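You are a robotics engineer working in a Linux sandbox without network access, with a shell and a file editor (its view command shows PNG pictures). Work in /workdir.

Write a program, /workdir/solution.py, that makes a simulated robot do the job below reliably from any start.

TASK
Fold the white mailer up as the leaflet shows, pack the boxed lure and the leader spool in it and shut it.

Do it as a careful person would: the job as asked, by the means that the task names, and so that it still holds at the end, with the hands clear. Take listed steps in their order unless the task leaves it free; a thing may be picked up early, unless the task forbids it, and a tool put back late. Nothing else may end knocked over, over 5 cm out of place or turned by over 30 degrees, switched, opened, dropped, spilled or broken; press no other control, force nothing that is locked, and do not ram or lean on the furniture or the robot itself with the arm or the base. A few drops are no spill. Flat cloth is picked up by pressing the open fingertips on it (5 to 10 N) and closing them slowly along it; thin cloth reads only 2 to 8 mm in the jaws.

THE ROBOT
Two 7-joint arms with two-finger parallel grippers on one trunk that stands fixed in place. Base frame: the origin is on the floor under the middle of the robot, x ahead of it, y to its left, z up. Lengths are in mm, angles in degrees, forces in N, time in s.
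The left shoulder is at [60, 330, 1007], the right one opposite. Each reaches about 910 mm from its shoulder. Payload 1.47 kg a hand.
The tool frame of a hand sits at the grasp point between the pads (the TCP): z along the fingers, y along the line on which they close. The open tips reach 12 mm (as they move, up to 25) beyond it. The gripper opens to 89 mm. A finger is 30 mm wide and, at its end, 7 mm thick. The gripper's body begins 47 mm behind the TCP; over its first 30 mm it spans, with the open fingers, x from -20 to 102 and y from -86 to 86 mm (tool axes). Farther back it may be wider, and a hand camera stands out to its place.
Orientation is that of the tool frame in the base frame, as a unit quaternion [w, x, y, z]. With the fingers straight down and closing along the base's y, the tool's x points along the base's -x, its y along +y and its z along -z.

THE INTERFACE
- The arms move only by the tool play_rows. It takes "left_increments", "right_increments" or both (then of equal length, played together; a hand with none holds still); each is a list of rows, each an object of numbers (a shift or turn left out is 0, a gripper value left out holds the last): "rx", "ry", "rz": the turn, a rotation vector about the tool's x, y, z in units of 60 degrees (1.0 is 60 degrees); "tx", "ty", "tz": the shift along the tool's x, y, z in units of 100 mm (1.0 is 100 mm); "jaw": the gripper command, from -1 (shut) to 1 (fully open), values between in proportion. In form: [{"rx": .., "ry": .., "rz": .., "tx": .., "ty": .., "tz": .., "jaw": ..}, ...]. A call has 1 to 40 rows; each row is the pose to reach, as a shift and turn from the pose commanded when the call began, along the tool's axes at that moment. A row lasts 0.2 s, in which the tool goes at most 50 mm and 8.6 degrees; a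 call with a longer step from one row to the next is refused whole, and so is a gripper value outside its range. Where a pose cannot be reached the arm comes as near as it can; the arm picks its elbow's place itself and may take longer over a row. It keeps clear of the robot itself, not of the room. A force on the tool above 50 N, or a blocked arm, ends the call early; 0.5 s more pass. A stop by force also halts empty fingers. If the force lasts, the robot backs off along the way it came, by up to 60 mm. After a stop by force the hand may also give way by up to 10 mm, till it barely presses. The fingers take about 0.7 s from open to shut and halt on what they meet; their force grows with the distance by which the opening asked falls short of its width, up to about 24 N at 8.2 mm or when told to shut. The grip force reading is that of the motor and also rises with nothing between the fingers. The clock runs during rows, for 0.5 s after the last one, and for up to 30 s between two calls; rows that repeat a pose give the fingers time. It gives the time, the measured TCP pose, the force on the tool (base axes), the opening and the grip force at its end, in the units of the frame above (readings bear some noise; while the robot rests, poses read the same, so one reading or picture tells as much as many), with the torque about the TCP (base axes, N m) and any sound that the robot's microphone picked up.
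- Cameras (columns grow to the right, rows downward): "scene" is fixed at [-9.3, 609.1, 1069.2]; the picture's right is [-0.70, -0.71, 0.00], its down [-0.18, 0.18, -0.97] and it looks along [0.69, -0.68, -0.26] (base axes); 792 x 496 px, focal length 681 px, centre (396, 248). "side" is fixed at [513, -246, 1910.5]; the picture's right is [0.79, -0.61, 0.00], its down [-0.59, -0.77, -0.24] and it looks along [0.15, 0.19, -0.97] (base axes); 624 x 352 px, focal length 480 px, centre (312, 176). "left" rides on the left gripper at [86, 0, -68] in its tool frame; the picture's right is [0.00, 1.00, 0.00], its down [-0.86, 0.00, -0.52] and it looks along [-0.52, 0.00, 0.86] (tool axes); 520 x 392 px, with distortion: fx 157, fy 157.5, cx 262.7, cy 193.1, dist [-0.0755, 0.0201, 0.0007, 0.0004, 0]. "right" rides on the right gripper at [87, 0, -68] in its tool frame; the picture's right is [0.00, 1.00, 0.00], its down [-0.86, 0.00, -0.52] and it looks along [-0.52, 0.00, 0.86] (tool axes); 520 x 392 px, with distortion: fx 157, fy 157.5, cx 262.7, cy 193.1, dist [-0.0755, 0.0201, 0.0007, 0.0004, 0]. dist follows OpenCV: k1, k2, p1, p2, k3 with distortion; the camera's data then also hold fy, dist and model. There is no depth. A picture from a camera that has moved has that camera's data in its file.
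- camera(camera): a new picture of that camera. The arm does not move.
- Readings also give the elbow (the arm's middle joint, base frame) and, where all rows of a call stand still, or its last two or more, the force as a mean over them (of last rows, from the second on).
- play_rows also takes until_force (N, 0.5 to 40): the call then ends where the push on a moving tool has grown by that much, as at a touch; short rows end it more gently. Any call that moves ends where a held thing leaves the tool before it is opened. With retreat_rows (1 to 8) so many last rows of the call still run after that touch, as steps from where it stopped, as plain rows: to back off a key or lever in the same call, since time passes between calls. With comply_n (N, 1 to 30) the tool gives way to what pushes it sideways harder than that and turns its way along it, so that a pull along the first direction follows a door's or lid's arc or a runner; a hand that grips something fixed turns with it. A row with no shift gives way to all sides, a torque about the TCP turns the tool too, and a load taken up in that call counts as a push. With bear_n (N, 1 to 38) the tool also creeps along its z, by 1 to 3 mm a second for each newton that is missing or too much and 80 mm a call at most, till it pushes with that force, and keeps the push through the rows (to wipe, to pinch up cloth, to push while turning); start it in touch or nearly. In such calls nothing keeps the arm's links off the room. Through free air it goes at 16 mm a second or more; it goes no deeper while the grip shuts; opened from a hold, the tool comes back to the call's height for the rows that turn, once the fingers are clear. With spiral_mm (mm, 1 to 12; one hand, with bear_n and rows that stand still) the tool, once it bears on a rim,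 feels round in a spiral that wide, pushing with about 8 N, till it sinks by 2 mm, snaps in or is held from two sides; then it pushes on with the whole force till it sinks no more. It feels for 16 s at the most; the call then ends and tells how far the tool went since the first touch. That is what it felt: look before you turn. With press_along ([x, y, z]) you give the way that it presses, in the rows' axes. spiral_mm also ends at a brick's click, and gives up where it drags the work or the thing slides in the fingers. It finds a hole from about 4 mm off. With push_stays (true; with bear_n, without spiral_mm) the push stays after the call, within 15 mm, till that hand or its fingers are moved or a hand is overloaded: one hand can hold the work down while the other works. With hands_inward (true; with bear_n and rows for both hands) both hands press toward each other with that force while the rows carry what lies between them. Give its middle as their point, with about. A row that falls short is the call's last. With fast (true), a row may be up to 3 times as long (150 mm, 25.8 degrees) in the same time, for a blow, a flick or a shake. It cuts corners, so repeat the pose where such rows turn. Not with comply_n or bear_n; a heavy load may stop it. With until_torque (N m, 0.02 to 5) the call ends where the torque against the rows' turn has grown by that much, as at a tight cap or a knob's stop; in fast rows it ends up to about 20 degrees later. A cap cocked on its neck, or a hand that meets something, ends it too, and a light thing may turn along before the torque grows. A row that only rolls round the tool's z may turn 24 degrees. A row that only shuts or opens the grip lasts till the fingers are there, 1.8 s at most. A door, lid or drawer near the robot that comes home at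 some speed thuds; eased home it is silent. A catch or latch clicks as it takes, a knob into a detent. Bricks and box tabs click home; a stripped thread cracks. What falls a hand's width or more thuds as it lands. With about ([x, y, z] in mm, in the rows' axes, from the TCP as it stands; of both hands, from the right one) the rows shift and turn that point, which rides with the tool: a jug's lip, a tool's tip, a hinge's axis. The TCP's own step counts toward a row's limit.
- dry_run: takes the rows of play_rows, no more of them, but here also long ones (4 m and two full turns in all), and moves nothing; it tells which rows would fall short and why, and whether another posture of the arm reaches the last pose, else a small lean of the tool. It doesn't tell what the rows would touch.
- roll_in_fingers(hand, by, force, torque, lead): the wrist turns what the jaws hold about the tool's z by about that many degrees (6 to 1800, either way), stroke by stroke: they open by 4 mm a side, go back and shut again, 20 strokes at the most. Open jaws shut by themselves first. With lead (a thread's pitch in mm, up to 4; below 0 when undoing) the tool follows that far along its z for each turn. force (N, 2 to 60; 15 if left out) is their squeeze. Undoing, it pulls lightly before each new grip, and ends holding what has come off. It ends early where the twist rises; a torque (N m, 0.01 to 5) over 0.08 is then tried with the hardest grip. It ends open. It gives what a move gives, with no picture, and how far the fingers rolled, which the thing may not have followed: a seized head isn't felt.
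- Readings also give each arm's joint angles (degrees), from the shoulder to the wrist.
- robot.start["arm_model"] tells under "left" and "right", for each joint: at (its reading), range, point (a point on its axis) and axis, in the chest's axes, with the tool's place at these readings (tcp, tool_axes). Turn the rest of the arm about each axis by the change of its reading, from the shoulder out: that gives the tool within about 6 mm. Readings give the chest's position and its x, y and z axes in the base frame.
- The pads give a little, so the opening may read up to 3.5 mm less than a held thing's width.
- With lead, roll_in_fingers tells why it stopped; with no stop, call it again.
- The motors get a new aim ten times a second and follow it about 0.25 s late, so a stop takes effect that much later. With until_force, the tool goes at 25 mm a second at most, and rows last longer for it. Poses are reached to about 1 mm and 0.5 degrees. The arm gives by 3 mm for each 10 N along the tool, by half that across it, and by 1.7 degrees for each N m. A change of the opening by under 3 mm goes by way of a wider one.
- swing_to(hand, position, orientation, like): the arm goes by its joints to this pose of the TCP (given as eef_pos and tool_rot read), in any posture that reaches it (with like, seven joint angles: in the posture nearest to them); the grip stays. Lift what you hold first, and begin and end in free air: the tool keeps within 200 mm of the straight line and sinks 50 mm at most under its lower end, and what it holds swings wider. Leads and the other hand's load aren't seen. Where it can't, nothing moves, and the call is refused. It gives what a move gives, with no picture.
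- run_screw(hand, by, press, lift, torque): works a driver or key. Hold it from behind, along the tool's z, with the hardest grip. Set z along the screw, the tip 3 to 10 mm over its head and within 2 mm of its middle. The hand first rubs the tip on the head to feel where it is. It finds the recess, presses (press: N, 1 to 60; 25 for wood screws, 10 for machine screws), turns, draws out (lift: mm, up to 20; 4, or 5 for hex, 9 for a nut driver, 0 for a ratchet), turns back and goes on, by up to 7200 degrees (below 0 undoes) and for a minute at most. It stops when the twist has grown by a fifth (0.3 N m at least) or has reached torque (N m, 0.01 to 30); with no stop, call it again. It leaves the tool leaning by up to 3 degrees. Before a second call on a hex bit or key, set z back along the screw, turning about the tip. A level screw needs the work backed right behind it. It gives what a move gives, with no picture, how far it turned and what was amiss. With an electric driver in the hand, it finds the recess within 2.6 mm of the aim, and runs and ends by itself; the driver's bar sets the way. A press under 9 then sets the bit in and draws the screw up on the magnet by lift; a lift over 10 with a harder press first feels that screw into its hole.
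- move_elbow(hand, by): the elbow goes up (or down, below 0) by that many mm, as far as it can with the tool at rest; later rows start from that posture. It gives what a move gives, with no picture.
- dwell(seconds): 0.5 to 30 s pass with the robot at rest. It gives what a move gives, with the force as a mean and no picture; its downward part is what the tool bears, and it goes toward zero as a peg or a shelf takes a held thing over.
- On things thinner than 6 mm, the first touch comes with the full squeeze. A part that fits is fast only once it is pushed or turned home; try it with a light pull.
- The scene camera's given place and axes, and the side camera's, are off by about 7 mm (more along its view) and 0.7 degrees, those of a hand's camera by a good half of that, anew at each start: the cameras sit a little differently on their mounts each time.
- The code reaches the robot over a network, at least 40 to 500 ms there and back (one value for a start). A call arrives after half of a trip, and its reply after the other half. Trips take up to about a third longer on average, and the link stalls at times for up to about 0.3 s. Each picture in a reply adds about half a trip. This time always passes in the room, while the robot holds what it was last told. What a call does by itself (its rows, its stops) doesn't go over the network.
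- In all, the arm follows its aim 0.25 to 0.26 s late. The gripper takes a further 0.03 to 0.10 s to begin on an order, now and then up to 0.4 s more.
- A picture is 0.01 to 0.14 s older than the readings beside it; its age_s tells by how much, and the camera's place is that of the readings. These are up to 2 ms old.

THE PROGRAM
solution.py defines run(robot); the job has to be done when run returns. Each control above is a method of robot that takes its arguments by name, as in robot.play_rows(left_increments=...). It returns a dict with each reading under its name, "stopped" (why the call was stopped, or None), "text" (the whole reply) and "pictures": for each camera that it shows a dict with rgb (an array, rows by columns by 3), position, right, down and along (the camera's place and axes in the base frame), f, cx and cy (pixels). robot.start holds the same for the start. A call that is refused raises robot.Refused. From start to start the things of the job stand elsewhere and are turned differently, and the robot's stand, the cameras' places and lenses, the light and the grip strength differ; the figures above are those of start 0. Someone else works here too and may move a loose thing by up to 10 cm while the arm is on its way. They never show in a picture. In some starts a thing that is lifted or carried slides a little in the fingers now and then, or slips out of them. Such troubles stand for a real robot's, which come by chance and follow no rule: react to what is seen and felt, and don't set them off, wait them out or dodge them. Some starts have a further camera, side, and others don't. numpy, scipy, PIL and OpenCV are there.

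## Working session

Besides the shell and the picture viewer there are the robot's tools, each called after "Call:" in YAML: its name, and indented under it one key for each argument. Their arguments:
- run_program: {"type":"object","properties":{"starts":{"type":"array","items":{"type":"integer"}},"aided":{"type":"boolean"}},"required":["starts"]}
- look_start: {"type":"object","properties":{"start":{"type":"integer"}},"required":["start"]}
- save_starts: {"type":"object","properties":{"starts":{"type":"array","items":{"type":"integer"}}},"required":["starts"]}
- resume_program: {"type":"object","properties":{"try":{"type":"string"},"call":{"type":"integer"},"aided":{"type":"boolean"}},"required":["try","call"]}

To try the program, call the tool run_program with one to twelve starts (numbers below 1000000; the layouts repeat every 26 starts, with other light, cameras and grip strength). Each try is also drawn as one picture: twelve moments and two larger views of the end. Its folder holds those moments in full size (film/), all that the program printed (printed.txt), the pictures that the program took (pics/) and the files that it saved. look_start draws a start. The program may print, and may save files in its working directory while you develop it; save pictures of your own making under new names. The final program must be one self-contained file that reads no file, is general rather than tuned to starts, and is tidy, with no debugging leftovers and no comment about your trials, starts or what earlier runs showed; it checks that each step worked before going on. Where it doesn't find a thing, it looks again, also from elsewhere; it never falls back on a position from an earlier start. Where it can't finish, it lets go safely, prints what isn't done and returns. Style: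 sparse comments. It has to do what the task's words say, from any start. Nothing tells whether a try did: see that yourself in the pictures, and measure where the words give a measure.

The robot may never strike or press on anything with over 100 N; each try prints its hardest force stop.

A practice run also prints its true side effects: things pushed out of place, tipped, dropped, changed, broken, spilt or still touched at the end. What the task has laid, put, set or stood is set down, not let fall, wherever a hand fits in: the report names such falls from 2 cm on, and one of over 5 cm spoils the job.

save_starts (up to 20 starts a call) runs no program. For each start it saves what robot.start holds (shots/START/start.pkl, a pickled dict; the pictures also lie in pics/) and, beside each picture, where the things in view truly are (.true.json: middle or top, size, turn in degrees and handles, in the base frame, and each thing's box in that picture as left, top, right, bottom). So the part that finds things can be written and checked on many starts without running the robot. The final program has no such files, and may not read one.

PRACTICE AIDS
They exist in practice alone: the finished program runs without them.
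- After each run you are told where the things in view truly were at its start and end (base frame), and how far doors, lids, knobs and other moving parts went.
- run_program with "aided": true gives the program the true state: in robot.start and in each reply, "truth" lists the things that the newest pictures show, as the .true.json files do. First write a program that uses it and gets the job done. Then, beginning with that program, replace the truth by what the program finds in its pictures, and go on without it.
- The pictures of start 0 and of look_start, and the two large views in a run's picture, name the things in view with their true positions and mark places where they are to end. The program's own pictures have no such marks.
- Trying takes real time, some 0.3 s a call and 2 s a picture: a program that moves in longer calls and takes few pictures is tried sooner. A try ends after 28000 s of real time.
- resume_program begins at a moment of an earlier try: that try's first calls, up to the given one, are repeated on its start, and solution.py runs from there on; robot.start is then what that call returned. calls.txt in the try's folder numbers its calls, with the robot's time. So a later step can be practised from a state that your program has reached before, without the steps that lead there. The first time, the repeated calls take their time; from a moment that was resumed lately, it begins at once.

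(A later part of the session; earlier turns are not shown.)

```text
truly, at the end (base frame, mm): white mailer middle [544.0, 8.0, 741.0], turned -90.0 degrees; boxed lure middle [578.0, 4.0, 752.0], turned -92.0 degrees; white mailer inside top [548.0, 8.0, 743.0], turned -90.0 degrees; leader spool middle [521.0, 8.0, 751.0], turned 119.0 degrees; white mailer right wall top middle [544.0, -82.0, 803.0], turned to 81.1 degrees (shut 90.0, open 0.0); white mailer left wall top middle [545.0, 98.0, 803.0], turned to 80.7 degrees (shut 90.0, open 0.0); white mailer right outer wall middle [544.0, -85.0, 772.0], turned to 89.6 degrees (shut 90.0, open 0.0); white mailer left outer wall middle [545.0, 102.0, 772.0], turned to 89.6 degrees (shut 90.0, open 0.0); white mailer right lid wing middle [544.0, -69.0, 778.0], turned to 103.0 degrees (shut 90.0, open 0.0); white mailer right inner wall middle [544.0, -78.0, 774.0], turned to 98.2 degrees (shut 90.0, open 0.0); white mailer left lid wing middle [545.0, 85.0, 778.0], turned to 103.0 degrees (shut 90.0, open 0.0); white mailer left inner wall middle [545.0, 94.0, 774.0], turned to 98.5 degrees (shut 90.0, open 0.0); white mailer right front ear middle [511.0, -82.0, 771.0], turned to 89.5 degrees (shut 90.0, open 0.0); white mailer left front ear middle [511.0, 98.0, 771.0], turned to 89.5 degrees (shut 90.0, open 0.0); white mailer left back ear middle [577.0, 98.0, 770.0], turned to 89.5 degrees (shut 90.0, open 0.0); white mailer right back ear middle [576.0, -82.0, 770.0], turned to 89.5 degrees (shut 90.0, open 0.0)
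truly, parts that move: white mailer right inner wall turns from 90 (shut) to 0 (open) degrees: 0 at the start, -2.3 to 109.4 on the way, 98.2 at the end; white mailer right wall top turns from 90 (shut) to 0 (open) degrees: 0 at the start, -0.7 to 95.5 on the way, 81.1 at the end; white mailer right front ear turns from 90 (shut) to 0 (open) degrees: -0 at the start, -19.4 to 152 on the way, 89.5 at the end; white mailer right outer wall turns from 90 (shut) to 0 (open) degrees: -0 at the start, -0 to 90.4 on the way, 89.6 at the end; white mailer left front ear turns from 90 (shut) to 0 (open) degrees: -0 at the start, -19.4 to 144.4 on the way, 89.5 at the end; white mailer front wall turns from 90 (shut) to 0 (open) degrees: 0 at the start, 0 to 143.9 on the way, 89.1 at the end; white mailer right back ear turns from 90 (shut) to 0 (open) degrees: 0 at the start, -76.3 to 143 on the way, 89.5 at the end; white mailer left outer wall turns from 90 (shut) to 0 (open) degrees: -0 at the start, -0 to 90.4 on the way, 89.6 at the end
backing off: test
The mailer is folded, packed and shut.

start 241: the program ran to its end; ended at 641 s after 256 calls; force stops 0; side effects: none; picture: runs/059_start241/film.png
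truly, at the start (base frame, mm): white mailer middle [570.0, 0.0, 741.0], turned -69.0 degrees; boxed lure middle [686.0, 269.0, 749.0], turned 107.0 degrees; white mailer inside top [573.0, 2.0, 743.0], turned -69.0 degrees; leader spool middle [769.0, -155.0, 748.0], turned -3.0 degrees; white mailer left inner wall middle [501.0, 179.0, 741.0], turned to 0.0 degrees (shut 90.0, open 0.0); white mailer right front ear middle [529.0, -140.0, 741.0], turned to -0.0 degrees (shut 90.0, open 0.0); white mailer left wall top middle [513.0, 148.0, 741.0], turned to 0.0 degrees (shut 90.0, open 0.0); white mailer front wall middle [486.0, -32.0, 741.0], turned to 0.0 degrees (shut 90.0, open 0.0); white mailer left outer wall middle [525.0, 116.0, 741.0], turned to -0.0 degrees (shut 90.0, open 0.0); white mailer left front ear middle [446.0, 77.0, 741.0], turned to -0.0 degrees (shut 90.0, open 0.0); white mailer right outer wall middle [614.0, -116.0, 741.0], turned to -0.0 degrees (shut 90.0, open 0.0); white mailer right wall top middle [626.0, -147.0, 741.0], turned to 0.0 degrees (shut 90.0, open 0.0); white mailer left back ear middle [610.0, 140.0, 741.0], turned to 0.0 degrees (shut 90.0, open 0.0); white mailer right inner wall middle [638.0, -178.0, 741.0], turned to 0.0 degrees (shut 90.0, open 0.0); white mailer right back ear middle [694.0, -77.0, 741.0], turned to 0.0 degrees (shut 90.0, open 0.0); white mailer left lid wing middle [699.0, 162.0, 741.0], turned to 0.0 degrees (shut 90.0, open 0.0)
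truly, at the end (base frame, mm): white mailer middle [587.0, 11.0, 741.0], turned -90.0 degrees; boxed lure middle [697.0, 321.0, 749.0], turned 107.0 degrees; white mailer inside top [591.0, 11.0, 743.0], turned -90.0 degrees; leader spool middle [685.0, -279.0, 748.0], turned -3.0 degrees; white mailer left inner wall middle [588.0, 119.0, 811.0], turned to 66.8 degrees (shut 90.0, open 0.0); white mailer left wall top middle [588.0, 144.0, 792.0], turned to 30.9 degrees (shut 90.0, open 0.0); white mailer left lid wing middle [654.0, 115.0, 861.0], turned to 0.3 degrees (shut 90.0, open 0.0); white mailer left front ear middle [555.0, 103.0, 771.0], turned to 86.7 degrees (shut 90.0, open 0.0); white mailer left outer wall middle [588.0, 124.0, 765.0], turned to 50.3 degrees (shut 90.0, open 0.0); white mailer right wall top middle [587.0, -79.0, 803.0], turned to 80.2 degrees (shut 90.0, open 0.0); white mailer right lid wing middle [653.0, -94.0, 861.0], turned to 0.0 degrees (shut 90.0, open 0.0); white mailer right front ear middle [554.0, -79.0, 771.0], turned to 89.5 degrees (shut 90.0, open 0.0); white mailer left back ear middle [622.0, 104.0, 772.0], turned to 83.7 degrees (shut 90.0, open 0.0); white mailer right outer wall middle [587.0, -82.0, 772.0], turned to 89.6 degrees (shut 90.0, open 0.0); white mailer right inner wall middle [587.0, -75.0, 774.0], turned to 99.0 degrees (shut 90.0, open 0.0); white mailer right back ear middle [622.0, -79.0, 772.0], turned to 89.5 degrees (shut 90.0, open 0.0)
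truly, parts that move: white mailer left inner wall turns from 90 (shut) to 0 (open) degrees: 0 at the start, -0.8 to 119.4 on the way, 66.8 at the end; white mailer right front ear turns from 90 (shut) to 0 (open) degrees: -0 at the start, -16.5 to 149.1 on the way, 89.5 at the end; white mailer left wall top turns from 90 (shut) to 0 (open) degrees: 0 at the start, 0 to 91.1 on the way, 30.9 at the end; white mailer front wall turns from 90 (shut) to 0 (open) degrees: 0 at the start, 0 to 142.6 on the way, 89.9 at the end; white mailer left outer wall turns from 90 (shut) to 0 (open) degrees: -0 at the start, -0 to 90.4 on the way, 50.3 at the end; white mailer left front ear turns from 90 (shut) to 0 (open) degrees: -0 at the start, -16.5 to 149.2 on the way, 86.7 at the end; white mailer right outer wall turns from 90 (shut) to 0 (open) degrees: -0 at the start, -0 to 90.4 on the way, 89.6 at the end; white mailer right wall top turns from 90 (shut) to 0 (open) degrees: 0 at the start, -0.7 to 92.4 on the way, 80.2 at the end
backing off: test
Stopped: the left outer will not stay folded. Not done: fold the left side, pack the boxed lure, pack the leader spool, shut the lid.

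start 245: the program ran to its end; ended at 503 s after 198 calls; force stops 0; side effects: none; picture: runs/059_start245/film.png
truly, at the start (base frame, mm): white mailer middle [568.0, -96.0, 741.0], turned -79.0 degrees; boxed lure middle [791.0, 186.0, 749.0], turned 18.0 degrees; white mailer inside top [572.0, -95.0, 743.0], turned -79.0 degrees; leader spool middle [750.0, -429.0, 748.0], turned 114.0 degrees
truly, at the end (base frame, mm): white mailer middle [590.0, 11.0, 741.0], turned -90.0 degrees; boxed lure middle [657.0, 345.0, 749.0], turned 18.0 degrees; white mailer inside top [594.0, 11.0, 743.0], turned -90.0 degrees; leader spool middle [682.0, -423.0, 748.0], turned 114.0 degrees; white mailer left front ear middle [522.0, 128.0, 769.0], turned to -4.2 degrees (shut 90.0, open 0.0); white mailer right wall top middle [589.0, -122.0, 791.0], turned to 31.5 degrees (shut 90.0, open 0.0); white mailer right inner wall middle [589.0, -98.0, 811.0], turned to 65.6 degrees (shut 90.0, open 0.0); white mailer right front ear middle [547.0, -84.0, 777.0], turned to 77.8 degrees (shut 90.0, open 0.0); white mailer left inner wall middle [591.0, 202.0, 743.0], turned to 0.0 degrees (shut 90.0, open 0.0); white mailer left lid wing middle [662.0, 115.0, 860.0], turned to 0.3 degrees (shut 90.0, open 0.0); white mailer right lid wing middle [661.0, -94.0, 860.0], turned to 0.0 degrees (shut 90.0, open 0.0); white mailer left wall top middle [591.0, 169.0, 742.0], turned to 0.1 degrees (shut 90.0, open 0.0); white mailer right outer wall middle [589.0, -102.0, 765.0], turned to 49.4 degrees (shut 90.0, open 0.0); white mailer left outer wall middle [590.0, 135.0, 742.0], turned to 0.6 degrees (shut 90.0, open 0.0); white mailer right back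 ear middle [626.0, -83.0, 773.0], turned to 81.5 degrees (shut 90.0, open 0.0); white mailer front wall middle [523.0, 11.0, 771.0], turned to 74.3 degrees (shut 90.0, open 0.0)
truly, parts that move: white mailer left inner wall turns from 90 (shut) to 0 (open) degrees: 0 at the start, 0 to 0.1 on the way, 0 at the end; white mailer left wall top turns from 90 (shut) to 0 (open) degrees: 0 at the start, 0 to 0.2 on the way, 0.1 at the end; white mailer left outer wall turns from 90 (shut) to 0 (open) degrees: -0 at the start, -0 to 1.7 on the way, 0.6 at the end; white mailer left front ear turns from 90 (shut) to 0 (open) degrees: -0 at the start, -17.5 to -0 on the way, -4.2 at the end; white mailer left back ear turns from 90 (shut) to 0 (open) degrees: 0 at the start, -74.6 to 0.1 on the way, -37.3 at the end; white mailer left lid wing turns from 90 (shut) to 0 (open) degrees: 0 at the start, -0.1 to 7.2 on the way, 0.3 at the end; white mailer front wall turns from 90 (shut) to 0 (open) degrees: 0 at the start, 0 to 143.1 on the way, 74.3 at the end; white mailer back wall turns from 90 (shut) to 0 (open) degrees: -0 at the start, -0 to 161.3 on the way, 83.9 at the end
Stopped: the right outer will not stay folded. Not done: fold the right side, fold the left side, pack the boxed lure, pack the leader spool, shut the lid.
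```

```bash
cd /workdir/runs; grep -c TEST 059_start*/log.txt | tr '\n' ' '; echo; f(){ grep -B3 -A$2 -m1 "TEST" 059_start$1/log.txt | grep -v -E "aside|reach:" | sed 's/<make_side//; s/<roll_side//' | cut -c1-140; }; echo 229; f 229 26; echo 251; f 251 22
```

```text
059_start211/log.txt:1 059_start228/log.txt:1 059_start229/log.txt:1 059_start234/log.txt:1 059_start240/log.txt:1 059_start241/log.txt:1 059_start243/log.txt:1 059_start244/log.txt:1 059_start245/log.txt:1 059_start249/log.txt:1 059_start251/log.txt:1 059_start258/log.txt:1 
229
[161] _go:5<start_roll l[-0.2  1.1  7.5]w3 r[ 0.  -1.1  1.9]w58 ri=12 rt=77
[162] _go:5 l[-0.6  0.8  6.8]w3 r[ 0.8 -1.9  4.1]w32 ri=58 rt=94 B=85
[163] _go:2 l[-0.   0.5  6.6]w3 r[-1.2 -0.9  3.7]w23 ri=80 rt=86
TEST abort roll free
[164] _go:4 l[ 0.6 -3.3  4.8]w3 r[-0.1 -0.2  0.4]w30 ri=44 rt=58 rfe=88 ro=62 rbe=85
[165] _go:5<rise l[-0.8 -0.6  7.5]w3 r[ 0.3 -0.2 -0.5]w35 ri=41 rt=52 rbe=83
[168] _go:5<reach l[ 0.7 -0.7  6.4]w3 r[-0.2  0.9  0.8]w88
[169] LOOK r True 0.95 95 0.9s err [ 0.2  3.1 -0.1] [591.3   7.6   0.3] ro=52/62 rt=65/52 ri=84/41 rbe=77/83
[172] _go:5<reach l[ 0.4 -1.5  7.4]w3 r[-0.3 -0.5  0.3]w78 ro=50
[173] _go:5<resume_roll l[-0.7  1.6  7.8]w3 r[ 1.5 -2.4 -1.2]w61 ri=102 rt=0 rfe=89 ro=83 rbe=88 F=92 M[592, 8, 744, 1, 2]
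  [174] STOP stopped in row 12 (right hand): the held thing left the tool; the commanded pose is now the measured one
[174] _go:5 l[-0.5 -0.3  6.6]w3 r[-0.4 -2.7  0.3]w31 ri=107 rt=48 ro=89 F=90 M[590, 7, 741, 0, 0]
[175] _go:5 l[-0.7  3.1  4.8]w3 r[ 0.7 -0.9 -0.1]w31
[176] _go:5 l[-1.2  2.9  5.9]w3 r[-0.  -1.3  2.3]w9 ri=118 rt=62
[177] _go:5 l[-0.5  2.4  5.5]w3 r[-5.1 -4.7 13.2]w9
[178] _go:5 l[-0.1  2.1  4.5]w3 r[-9.5 -7.1 24.8]w9 ri=116 rt=63
[179] _go:5 l[0.3 0.1 5. ]w3 r[-0.6 -0.4  1.4]w30 ri=70 rt=34 rfe=87 ro=61 rbe=85
[180] _go:5 l[ 0.6 -0.2  5.3]w3 r[-4.3  0.8 10. ]w0 ri=80 rt=40 ro=52 rbe=87
[181] _go:5<rise l[-0.6 -0.3  5.3]w3 r[1.  0.5 0.3]w0 ri=65 rt=31 rbe=83
[184] _go:5<reach l[-0.1  1.5  6.7]w3 r[-0.5  0.2 -0.5]w89 M[590, 5, 742, 0, 0]
[185] LOOK r True 0.95 100 0.9s err [0.7 1.8 0. ] [590.4   6.9   0.3] ro=52/52 rt=66/31 ri=84/65 rbe=77/83
[188] _go:5<reach l[ 0.  -1.2  6.1]w3 r[ 0.5 -0.3 -0.1]w78 ro=50
[189] _go:5<resume_roll l[-0.6  3.   6.3]w3 r[ 0.3 -0.7  0.1]w52 ri=68 rfe=90 ro=89 rbe=89 M[590, 8, 741, 0, 0]
[190] _go:5 l[-0.7  2.3  6.4]w3 r[ 0.  -1.   1.3]w30 ri=102 rt=55
[191] _go:5 l[-0.7  2.   6.7]w3 r[ 0.4 -0.9  0.2]w9 ri=118 rt=61
[192] _go:5 l[0.1 2.  5.7]w3 r[-5.4 -3.7 12.3]w9
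[193] _go:5 l[0.6 1.7 5.5]w3 r[-9.5 -5.4 22.2]w9
[194] _go:5 l[ 1.2 -1.3  5. ]w3 r[ 0.1  0.  -0.3]w30 ri=71 rt=34 rfe=87 ro=60 rbe=84 M[589, 5, 742, 0, 0]
[195] _go:5 l[ 0.8 -1.3  5.1]w3 r[-4.5  0.6 11.9]w0 ri=80 rt=39 ro=51
[196] _go:5<rise l[-0.3  0.5  6.1]w3 r[-1.   0.1 -0.5]w0 ri=66 rt=31 rbe=82
251
[127] _go:5 l[-0.1  1.2  6.1]w3 r[ 0.6 -1.7  5.3]w32 B=85 ri=59 rt=94
[128] _go:5 l[-0.9  1.4  6.9]w3 r[-0.5 -0.8  1.6]w32
[129] _go:2 l[-0.7  1.   6.3]w3 r[ 0.6 -0.5  5. ]w25 ri=72 rt=91
TEST abort roll free
[130] _go:4 l[-0.2 -0.9  5.8]w3 r[-0.2  0.2 -0.2]w30 ri=40 rt=61 rfe=88 ro=63 rbe=86
[131] _go:5<rise l[ 0.3 -1.8  4.8]w3 r[-0.8 -0.7  0.1]w34 ri=37 rt=53 rbe=83
[134] _go:5<reach l[-1.2  0.   6.4]w3 r[-0.3 -0.3  0.3]w89
[135] LOOK r True 0.93 104 1.0s err [ 0.4  4.1 -0.3] [590.5  13.2  -0.3] ro=71/63 rt=88/53 ri=105/37 rbe=77/83
[138] _go:5<reach l[-0.4  0.   6.3]w3 r[0.6 0.4 0.8]w78 ro=50
[139] _go:5<resume_roll l[0.1 1.1 5.8]w3 r[ 0.2 -0.6  4.5]w53 B=88 ri=29 rt=75 rfe=90 ro=90 rbe=90 M[590, 12, 741, 0, 0]
[140] _go:5 l[0.4 0.7 5.7]w3 r[0.2 4.3 9.4]w35 ri=51 rt=98
[141] _go:5 l[ 1.9 -3.1  4.1]w3 r[-2.3  9.6 16.7]w30 ri=63 M[590, 9, 741, 0, 0]
[142] _go:5 l[ 2.8 -5.2  3. ]w3 r[-3.5  6.5 18.4]w30
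[143] _go:5 l[ 2.6 -5.2  2.9]w3 r[-5.   3.7 18.3]w30
[144] _go:5 l[ 2.  -4.9  3.3]w3 r[-3.7  3.  18.1]w30
[145] _go:5 l[ 2.6 -4.8  2.7]w3 r[-10.3  -1.   30.4]w30
[146] _go:5 l[ 3.1 -4.9  1.7]w3 r[-14.4  -2.2  40.2]w30 ri=64
[147] _go:5 l[-1.  -0.9  5.8]w3 r[ 0.2 -1.2  0.2]w30 ri=37 rt=58 rfe=87 ro=51 rbe=85
[148] _go:5<rise l[ 0.4 -0.6  4.7]w3 r[ 0.3 -0.2  0.3]w35 M[589, 11, 742, 0, 0]
[151] _go:5<reach l[-0.1  0.4  5.4]w3 r[ 0.1  0.1 -0.7]w89
[152] LOOK r True 0.93 106 0.9s err [ 0.4  2.4 -0.2] [589.7  13.2  -0. ] ro=51/51 rt=64/58 ri=83/37 rbe=77/85
[155] _go:5<reach l[-1.5  0.3  6.2]w3 r[-0.2  0.7  0.7]w78
[156] _go:5<resume_roll l[-0.6  3.5  5.7]w3 r[ 0.2 -0.8 -0.2]w52 rfe=90 ro=90 rbe=90 M[590, 13, 741, 0, 0]
[157] _go:5 l[-0.6  2.6  5.3]w3 r[ 0.4 -2.8  3. ]w32 ri=58 rt=96
[158] _go:5 l[-0.6  2.4  5.6]w3 r[ 0.5 -3.   4.5]w9 ri=108 rt=72
[159] _go:5 l[0.3 1.9 5. ]w3 r[-7.  -6.5 18.1]w9 ri=106 rt=74
```

```bash
cd /workdir/dev; wc -l *.py; cat mk; cat core.py model.py
```

```text
   172 bench.py
   232 core.py
   113 dbg.py
    20 exp.py
   332 fold.py
    22 hooks.py
    49 kin.py
   160 mock.py
    62 model.py
   163 ready.py
    13 res.py
   329 see.py
   256 see_v1.py
    15 sheet.py
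     2 st228.py
    54 vt.py
  1994 total
#!/bin/bash
cd /workdir/dev; cat core.py model.py see.py bench.py ready.py fold.py "$@" > ../solution.py
import re
from collections import namedtuple
from contextlib import suppress

import cv2
import numpy as np
from scipy.spatial.transform import Rotation as Rot

LEFT, RIGHT = 1, -1
NAME = {LEFT: 'left', RIGHT: 'right'}


class Failed(Exception):
    pass


def sin(a):
    return np.sin(np.radians(a))


def cos(a):
    return np.cos(np.radians(a))


def turn_z(a):
    return np.array([[cos(a), -sin(a), 0], [sin(a), cos(a), 0], [0, 0, 1]])


def wrap(a, period=360):
    return (a + period / 2) % period - period / 2


def span(a, b, step):
    return np.linspace(a, b, int(np.ceil(abs(b - a) / step)) + 1)


# ---------------------------------------------------------------- hand poses

def pose(x, y, z, lean=(0, 0), az=0, w=0, pad=0, edge=0):
    """Fingertip place, lean of the wrist (degrees toward x, y), bearing of the hand's camera, opening.
    The place is that of the left (1) or right (-1) pad and of its camera-side (1) or far (-1) corner."""
    return np.array([x, y, z, lean[0], lean[1], az, w, pad, edge], float)


def mirrored(p, side):
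    return p * [1, side, 1, 1, side, side, 1, side, 1]


def shifted(p, x=0, y=0, z=0, w=None):
    q = p + [x, y, z, 0, 0, 0, 0, 0, 0]
    if w is not None:
        q[6] = w
    return q


def axes(p):
    lean = Rot.from_rotvec(np.radians([-p[4], p[3], 0])).as_matrix()
    return lean @ turn_z(p[5]) @ np.diag([1., -1, -1])


def turn_y(a):
    return np.array([[cos(a), 0, sin(a)], [0, 1, 0], [-sin(a), 0, cos(a)]])


def quaternion_axes(q):
    return Rot.from_quat(np.roll(q, -1)).as_matrix()


def oriented(place, R, near, w=0, pad=0, edge=0):
    """The pose with these tool axes whose bearing is nearest to the given one."""
    up = -R[:, 2]
    lean = up[:2] / max(np.hypot(*up[:2]), 1e-9) * np.degrees(np.arccos(np.clip(up[2], -1, 1)))
    ahead = axes(pose(0, 0, 0, lean)).T @ R[:, 0]
    return pose(*place, lean, near + wrap(np.degrees(np.arctan2(-ahead[1], ahead[0])) - near), w, pad, edge)


def backed(p, by, w=None):
    return shifted(p, *(-by * axes(p)[:, 2]), w=w)


def tip_offset(w, pad, edge):
    reach = np.interp(w, [0, 10, 20, 40, 60, 75, 89], [24.6, 25.2, 25.3, 24.3, 21.0, 17.3, 12.5])
    return np.array([15 * edge, -pad * w / 2, reach])


def tcp(p):
    R = axes(p)
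    return p[:3] - R @ tip_offset(*p[6:]), R


def with_tip(p, pad, edge):
    q = shifted(p, *(axes(p) @ (tip_offset(p[6], pad, edge) - tip_offset(*p[6:]))))
    q[7:] = pad, edge
    return q


class Frame:
    def __init__(self, x, y, z, heading):
        self.origin, self.heading, self.R = np.array([x, y, z], float), heading, turn_z(heading)

    def point(self, p):
        return np.asarray(p, float) @ self.R.T + self.origin

    def local(self, p):
        return (np.asarray(p, float) - self.origin) @ self.R

    def pose(self, p, side=LEFT):
        q = mirrored(p, side)
        q[:3], q[3:5], q[5] = self.point(q[:3]), self.R[:2, :2] @ q[3:5], q[5] + self.heading
        return q


class Arms:
    def __init__(self, robot):
        self.robot, self.reply = robot, robot.start
        self.aim, self.sent, self.sounds = {}, {}, ''
        for h in NAME:
            az = self.measured(h, pose(0, 0, 0))[5]
            x, y = self.read(h, 'eef_pos')[:2]
            roll = h * self.read(h, 'joint angles')[6] + np.degrees(np.arctan2(y - 330 * h, x - 60))
            self.aim[h] = pose(0, 0, 0, az=roll + wrap(az - roll), w=self.width(h))
            self.settle(h)

    def call(self, control, **arguments):
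        try:
            self.reply = getattr(self.robot, control)(**arguments)
        except self.robot.Refused as refusal:
            raise Failed(str(refusal))

    def read(self, h, what):
        return np.array(self.reply[f'{NAME[h]}_{what}'], float)

    def width(self, h):
        return float(self.read(h, 'gripper_width'))

    def force(self, h):
        return self.read(h, 'mean force' if f'{NAME[h]}_mean force' in self.reply else 'contact_force')

    def measured(self, h, like):
        R = quaternion_axes(self.read(h, 'tool_rot'))
        return oriented(self.read(h, 'eef_pos') + R @ tip_offset(*like[6:]), R, *like[5:])

    def settle(self, h):
        """Take the measured pose of an unloaded hand as its commanded one."""
        self.aim[h] = self.measured(h, self.aim[h])
        self.sent[h] = tcp(self.aim[h])

    def steps(self, h, way, speed, turn):
        p, out = self.aim[h], []
        for q in way:
            p = with_tip(p, *q[7:])
            (a, Ra), (b, Rb) = tcp(p), tcp(q)
            angle = np.linalg.norm(q[3:5] - p[3:5]) + abs(q[5] - p[5])
            n = max(np.linalg.norm(b - a) / speed, np.linalg.norm(q[:3] - p[:3]) / speed, angle / turn,
                    abs(q[6] - p[6]) / 22, 1)
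            out += list(np.linspace(p, q, int(np.ceil(n - 1e-6)) + 1)[1:])
            p = q
        return out

    def play(self, plan, **options):
        for h, steps in plan.items():
            at, R0 = self.sent[h]
            rows = options[NAME[h] + '_increments'] = []
            for p in steps:
                t, R = tcp(p)
                values = [*(R0.T @ (t - at) / 100), *(Rot.from_matrix(R0.T @ R).as_rotvec(degrees=True) / 60),
                          np.clip(p[6] / 44.5 - 1, -1, 1)]
                rows.append(dict(zip(('tx', 'ty', 'tz', 'rx', 'ry', 'rz', 'jaw'), map(float, values))))
        self.call('play_rows', **options)
        self.sounds += str(self.reply.get('heard', ''))
        for h, steps in plan.items():
            self.aim[h], self.sent[h] = steps[-1], tcp(steps[-1])
        short = [k for k in self.reply if 'out of reach' in k]
        return self.reply['stopped'] or (short[0] + ': ' + str(self.reply[short[0]]) if short else None)

    def plan(self, ways, speed, turn, rest=0):
        plan = {h: self.steps(h, way, speed, turn) for h, way in ways.items()}
        n = max(map(len, plan.values())) + rest
        return {h: s + s[-1:] * (n - len(s)) for h, s in plan.items()}

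    def move(self, ways, speed=30, turn=8, rest=0):
        """Follow the ways of one or both hands. A call that ends because card slid off a pad is taken up again."""
        plan = self.plan(ways, speed, turn, rest)
        for _ in range(12):
            ways = {h: plan.get(h, [self.aim[h]]) for h in NAME}
            why = self.play({h: s[:40] for h, s in plan.items()})
            if not why:
                plan = {h: s[40:] for h, s in plan.items() if s[40:]}
                if not plan:
                    return
                continue
            row = re.search(r'row (\d+)', why)
            ways = {h: s[min(int(row[1]) if row else 40, len(s)) - 1:] for h, s in ways.items()}
            for h in NAME:
                self.aim[h] = ways[h][0]
                self.settle(h)
            if 'left the tool' not in why:
                raise Failed(why)
            plan = self.plan(ways, speed, turn)
        raise Failed('a move was stopped again and again')

    def swing(self, h, p):
        """Go by the joints into the arm's plain posture, elbow up."""
        p = shifted(p, w=self.aim[h][6])
        at, R = tcp(p)
        out = np.degrees(np.arctan2(330 - h * at[1], at[0] - 60))
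        self.call('swing_to', hand=NAME[h], position=at.tolist(), orientation=np.roll(Rot.from_matrix(R).as_quat(), 1).tolist(),
                  like=[float(a) for a in (out, -12, 0, 130, 0, 60, h * p[5] + out)])
        self.aim[h], self.sent[h] = p, (at, R)
        if self.reply['stopped']:
            self.settle(h)
            raise Failed(self.reply['stopped'])

    def go(self, h, way, **options):
        self.move({h: way}, **options)

    def touch(self, h, way, force, speed=4):
        """Follow the way until the push has grown by the force; tells whether it did."""
        why = self.play({h: self.steps(h, way, speed, 8)[:40]}, until_force=force)
        if why:
            self.settle(h)
            if 'out of reach' in why:
                raise Failed(why)
        return bool(why)

    def press(self, h, force, rounds=2):
        """Bear straight down with that force, and with none sideways."""
        for _ in range(rounds):
            error = self.force(h) - [0, 0, force]
            if np.linalg.norm(error) < 3:
                break
            self.go(h, [shifted(self.aim[h], *np.clip(error * [.22, .22, .33], -6, 6))], speed=4, rest=2)


# ---------------------------------------------------------------- the blank: x toward the lid, y to the left

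CARD = 2.8
WALL_X, SIDE_Y, EAR_Y, WING_Y = 59, 93.2, 90, 82
HEIGHT, LID_X, TUCK_X = 61, 120, 234.3
TOP_Y, INNER_Y, EDGE_Y, TAB_Y = 154.3, 161.1, 220, 222.5


def blank_panels():
    """name: (parent, a point of its crease, the way from there outward, outline on the flat blank)"""
    def both(half):
        return half + [(x, -y) for x, y in half[::-1]]
    notch = [(-120 + 10.5 * sin(a), 10.5 * cos(a)) for a in (0, 30, 60, 85)]
    corner = [(269.5 + 20 * sin(a), 57.5 + 20 * cos(a)) for a in (0, 30, 60, 90)]
    panels = {
        'floor': (None, (0, 0), (1, 0), both([(-59, SIDE_Y), (59, SIDE_Y)])),
        'front': ('floor', (-WALL_X, 0), (-1, 0), both([(-59, 90), (-120, 90)] + notch)),
        'back': ('floor', (WALL_X, 0), (1, 0), both([(59, 90), (120, 90)])),
        'lid': ('back', (LID_X, 0), (1, 0), both([(120, 82), (TUCK_X, 82)])),
        'tuck': ('lid', (TUCK_X, 0), (1, 0), both([(TUCK_X, 77.5)] + corner)),
    }
    ear = [(62, 90), (62, 144.5), (101.5, 144.5), (116, 121), (117, 90)]
    wing = [(124, 82), (125.3, 93.5), (128.5, 101), (134, 107.5), (153, 123.3), (171, 134), (210, 134), (227, 82)]
    inner = [(56.5, INNER_Y), (53, EDGE_Y), (42, EDGE_Y), (41, TAB_Y), (21, TAB_Y), (20, EDGE_Y)]
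    for s, side in NAME.items():
        for name, parent, y, outline in (
                ('front ear', 'front', EAR_Y, [(-x, y) for x, y in ear]),
                ('back ear', 'back', EAR_Y, ear),
                ('wing', 'lid', WING_Y, wing),
                ('outer', 'floor', SIDE_Y, [(60, SIDE_Y), (60, TOP_Y), (-60, TOP_Y), (-60, SIDE_Y)]),
                ('top', side + ' outer', TOP_Y, [(56.5, TOP_Y), (56.5, INNER_Y), (-56.5, INNER_Y), (-56.5, TOP_Y)]),
                ('inner', side + ' top', INNER_Y, inner + [(-x, y) for x, y in inner[::-1]])):
            panels[f'{side} {name}'] = (parent, (0, s * y), (0, s), [(x, s * y) for x, y in outline])
    return panels


PANELS = blank_panels()


def folded(angles):
    """The turn and shift that take each panel from the flat blank to its place, for these crease angles."""
    out = {}
    for name, (parent, at, way, _) in PANELS.items():
        if parent is None:
            out[name] = np.eye(3), np.zeros(3)
            continue
        R = cv2.Rodrigues(np.radians(angles.get(name, 0)) * np.array([way[1], -way[0], 0.]))[0]
        hinge = np.array([*at, CARD / 2])
        Rp, tp = out[parent]
        out[name] = Rp @ R, Rp @ (hinge - R @ hinge) + tp
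    return out


def oval(a, b, x=0):
    return np.array([(x + a * cos(t), b * sin(t), 0) for t in range(0, 361, 15)])


Item = namedtuple('Item', 'name width height body mark')
LURE = Item('boxed lure', 45, 18, np.array([(-55, -22.5, 0), (55, -22.5, 0), (55, 22.5, 0), (-55, 22.5, 0)]), oval(25, 9, 22))
SPOOL = Item('leader spool', 54, 17, oval(23, 23), np.vstack([oval(27, 27), oval(23, 23)[::-1]]))
```

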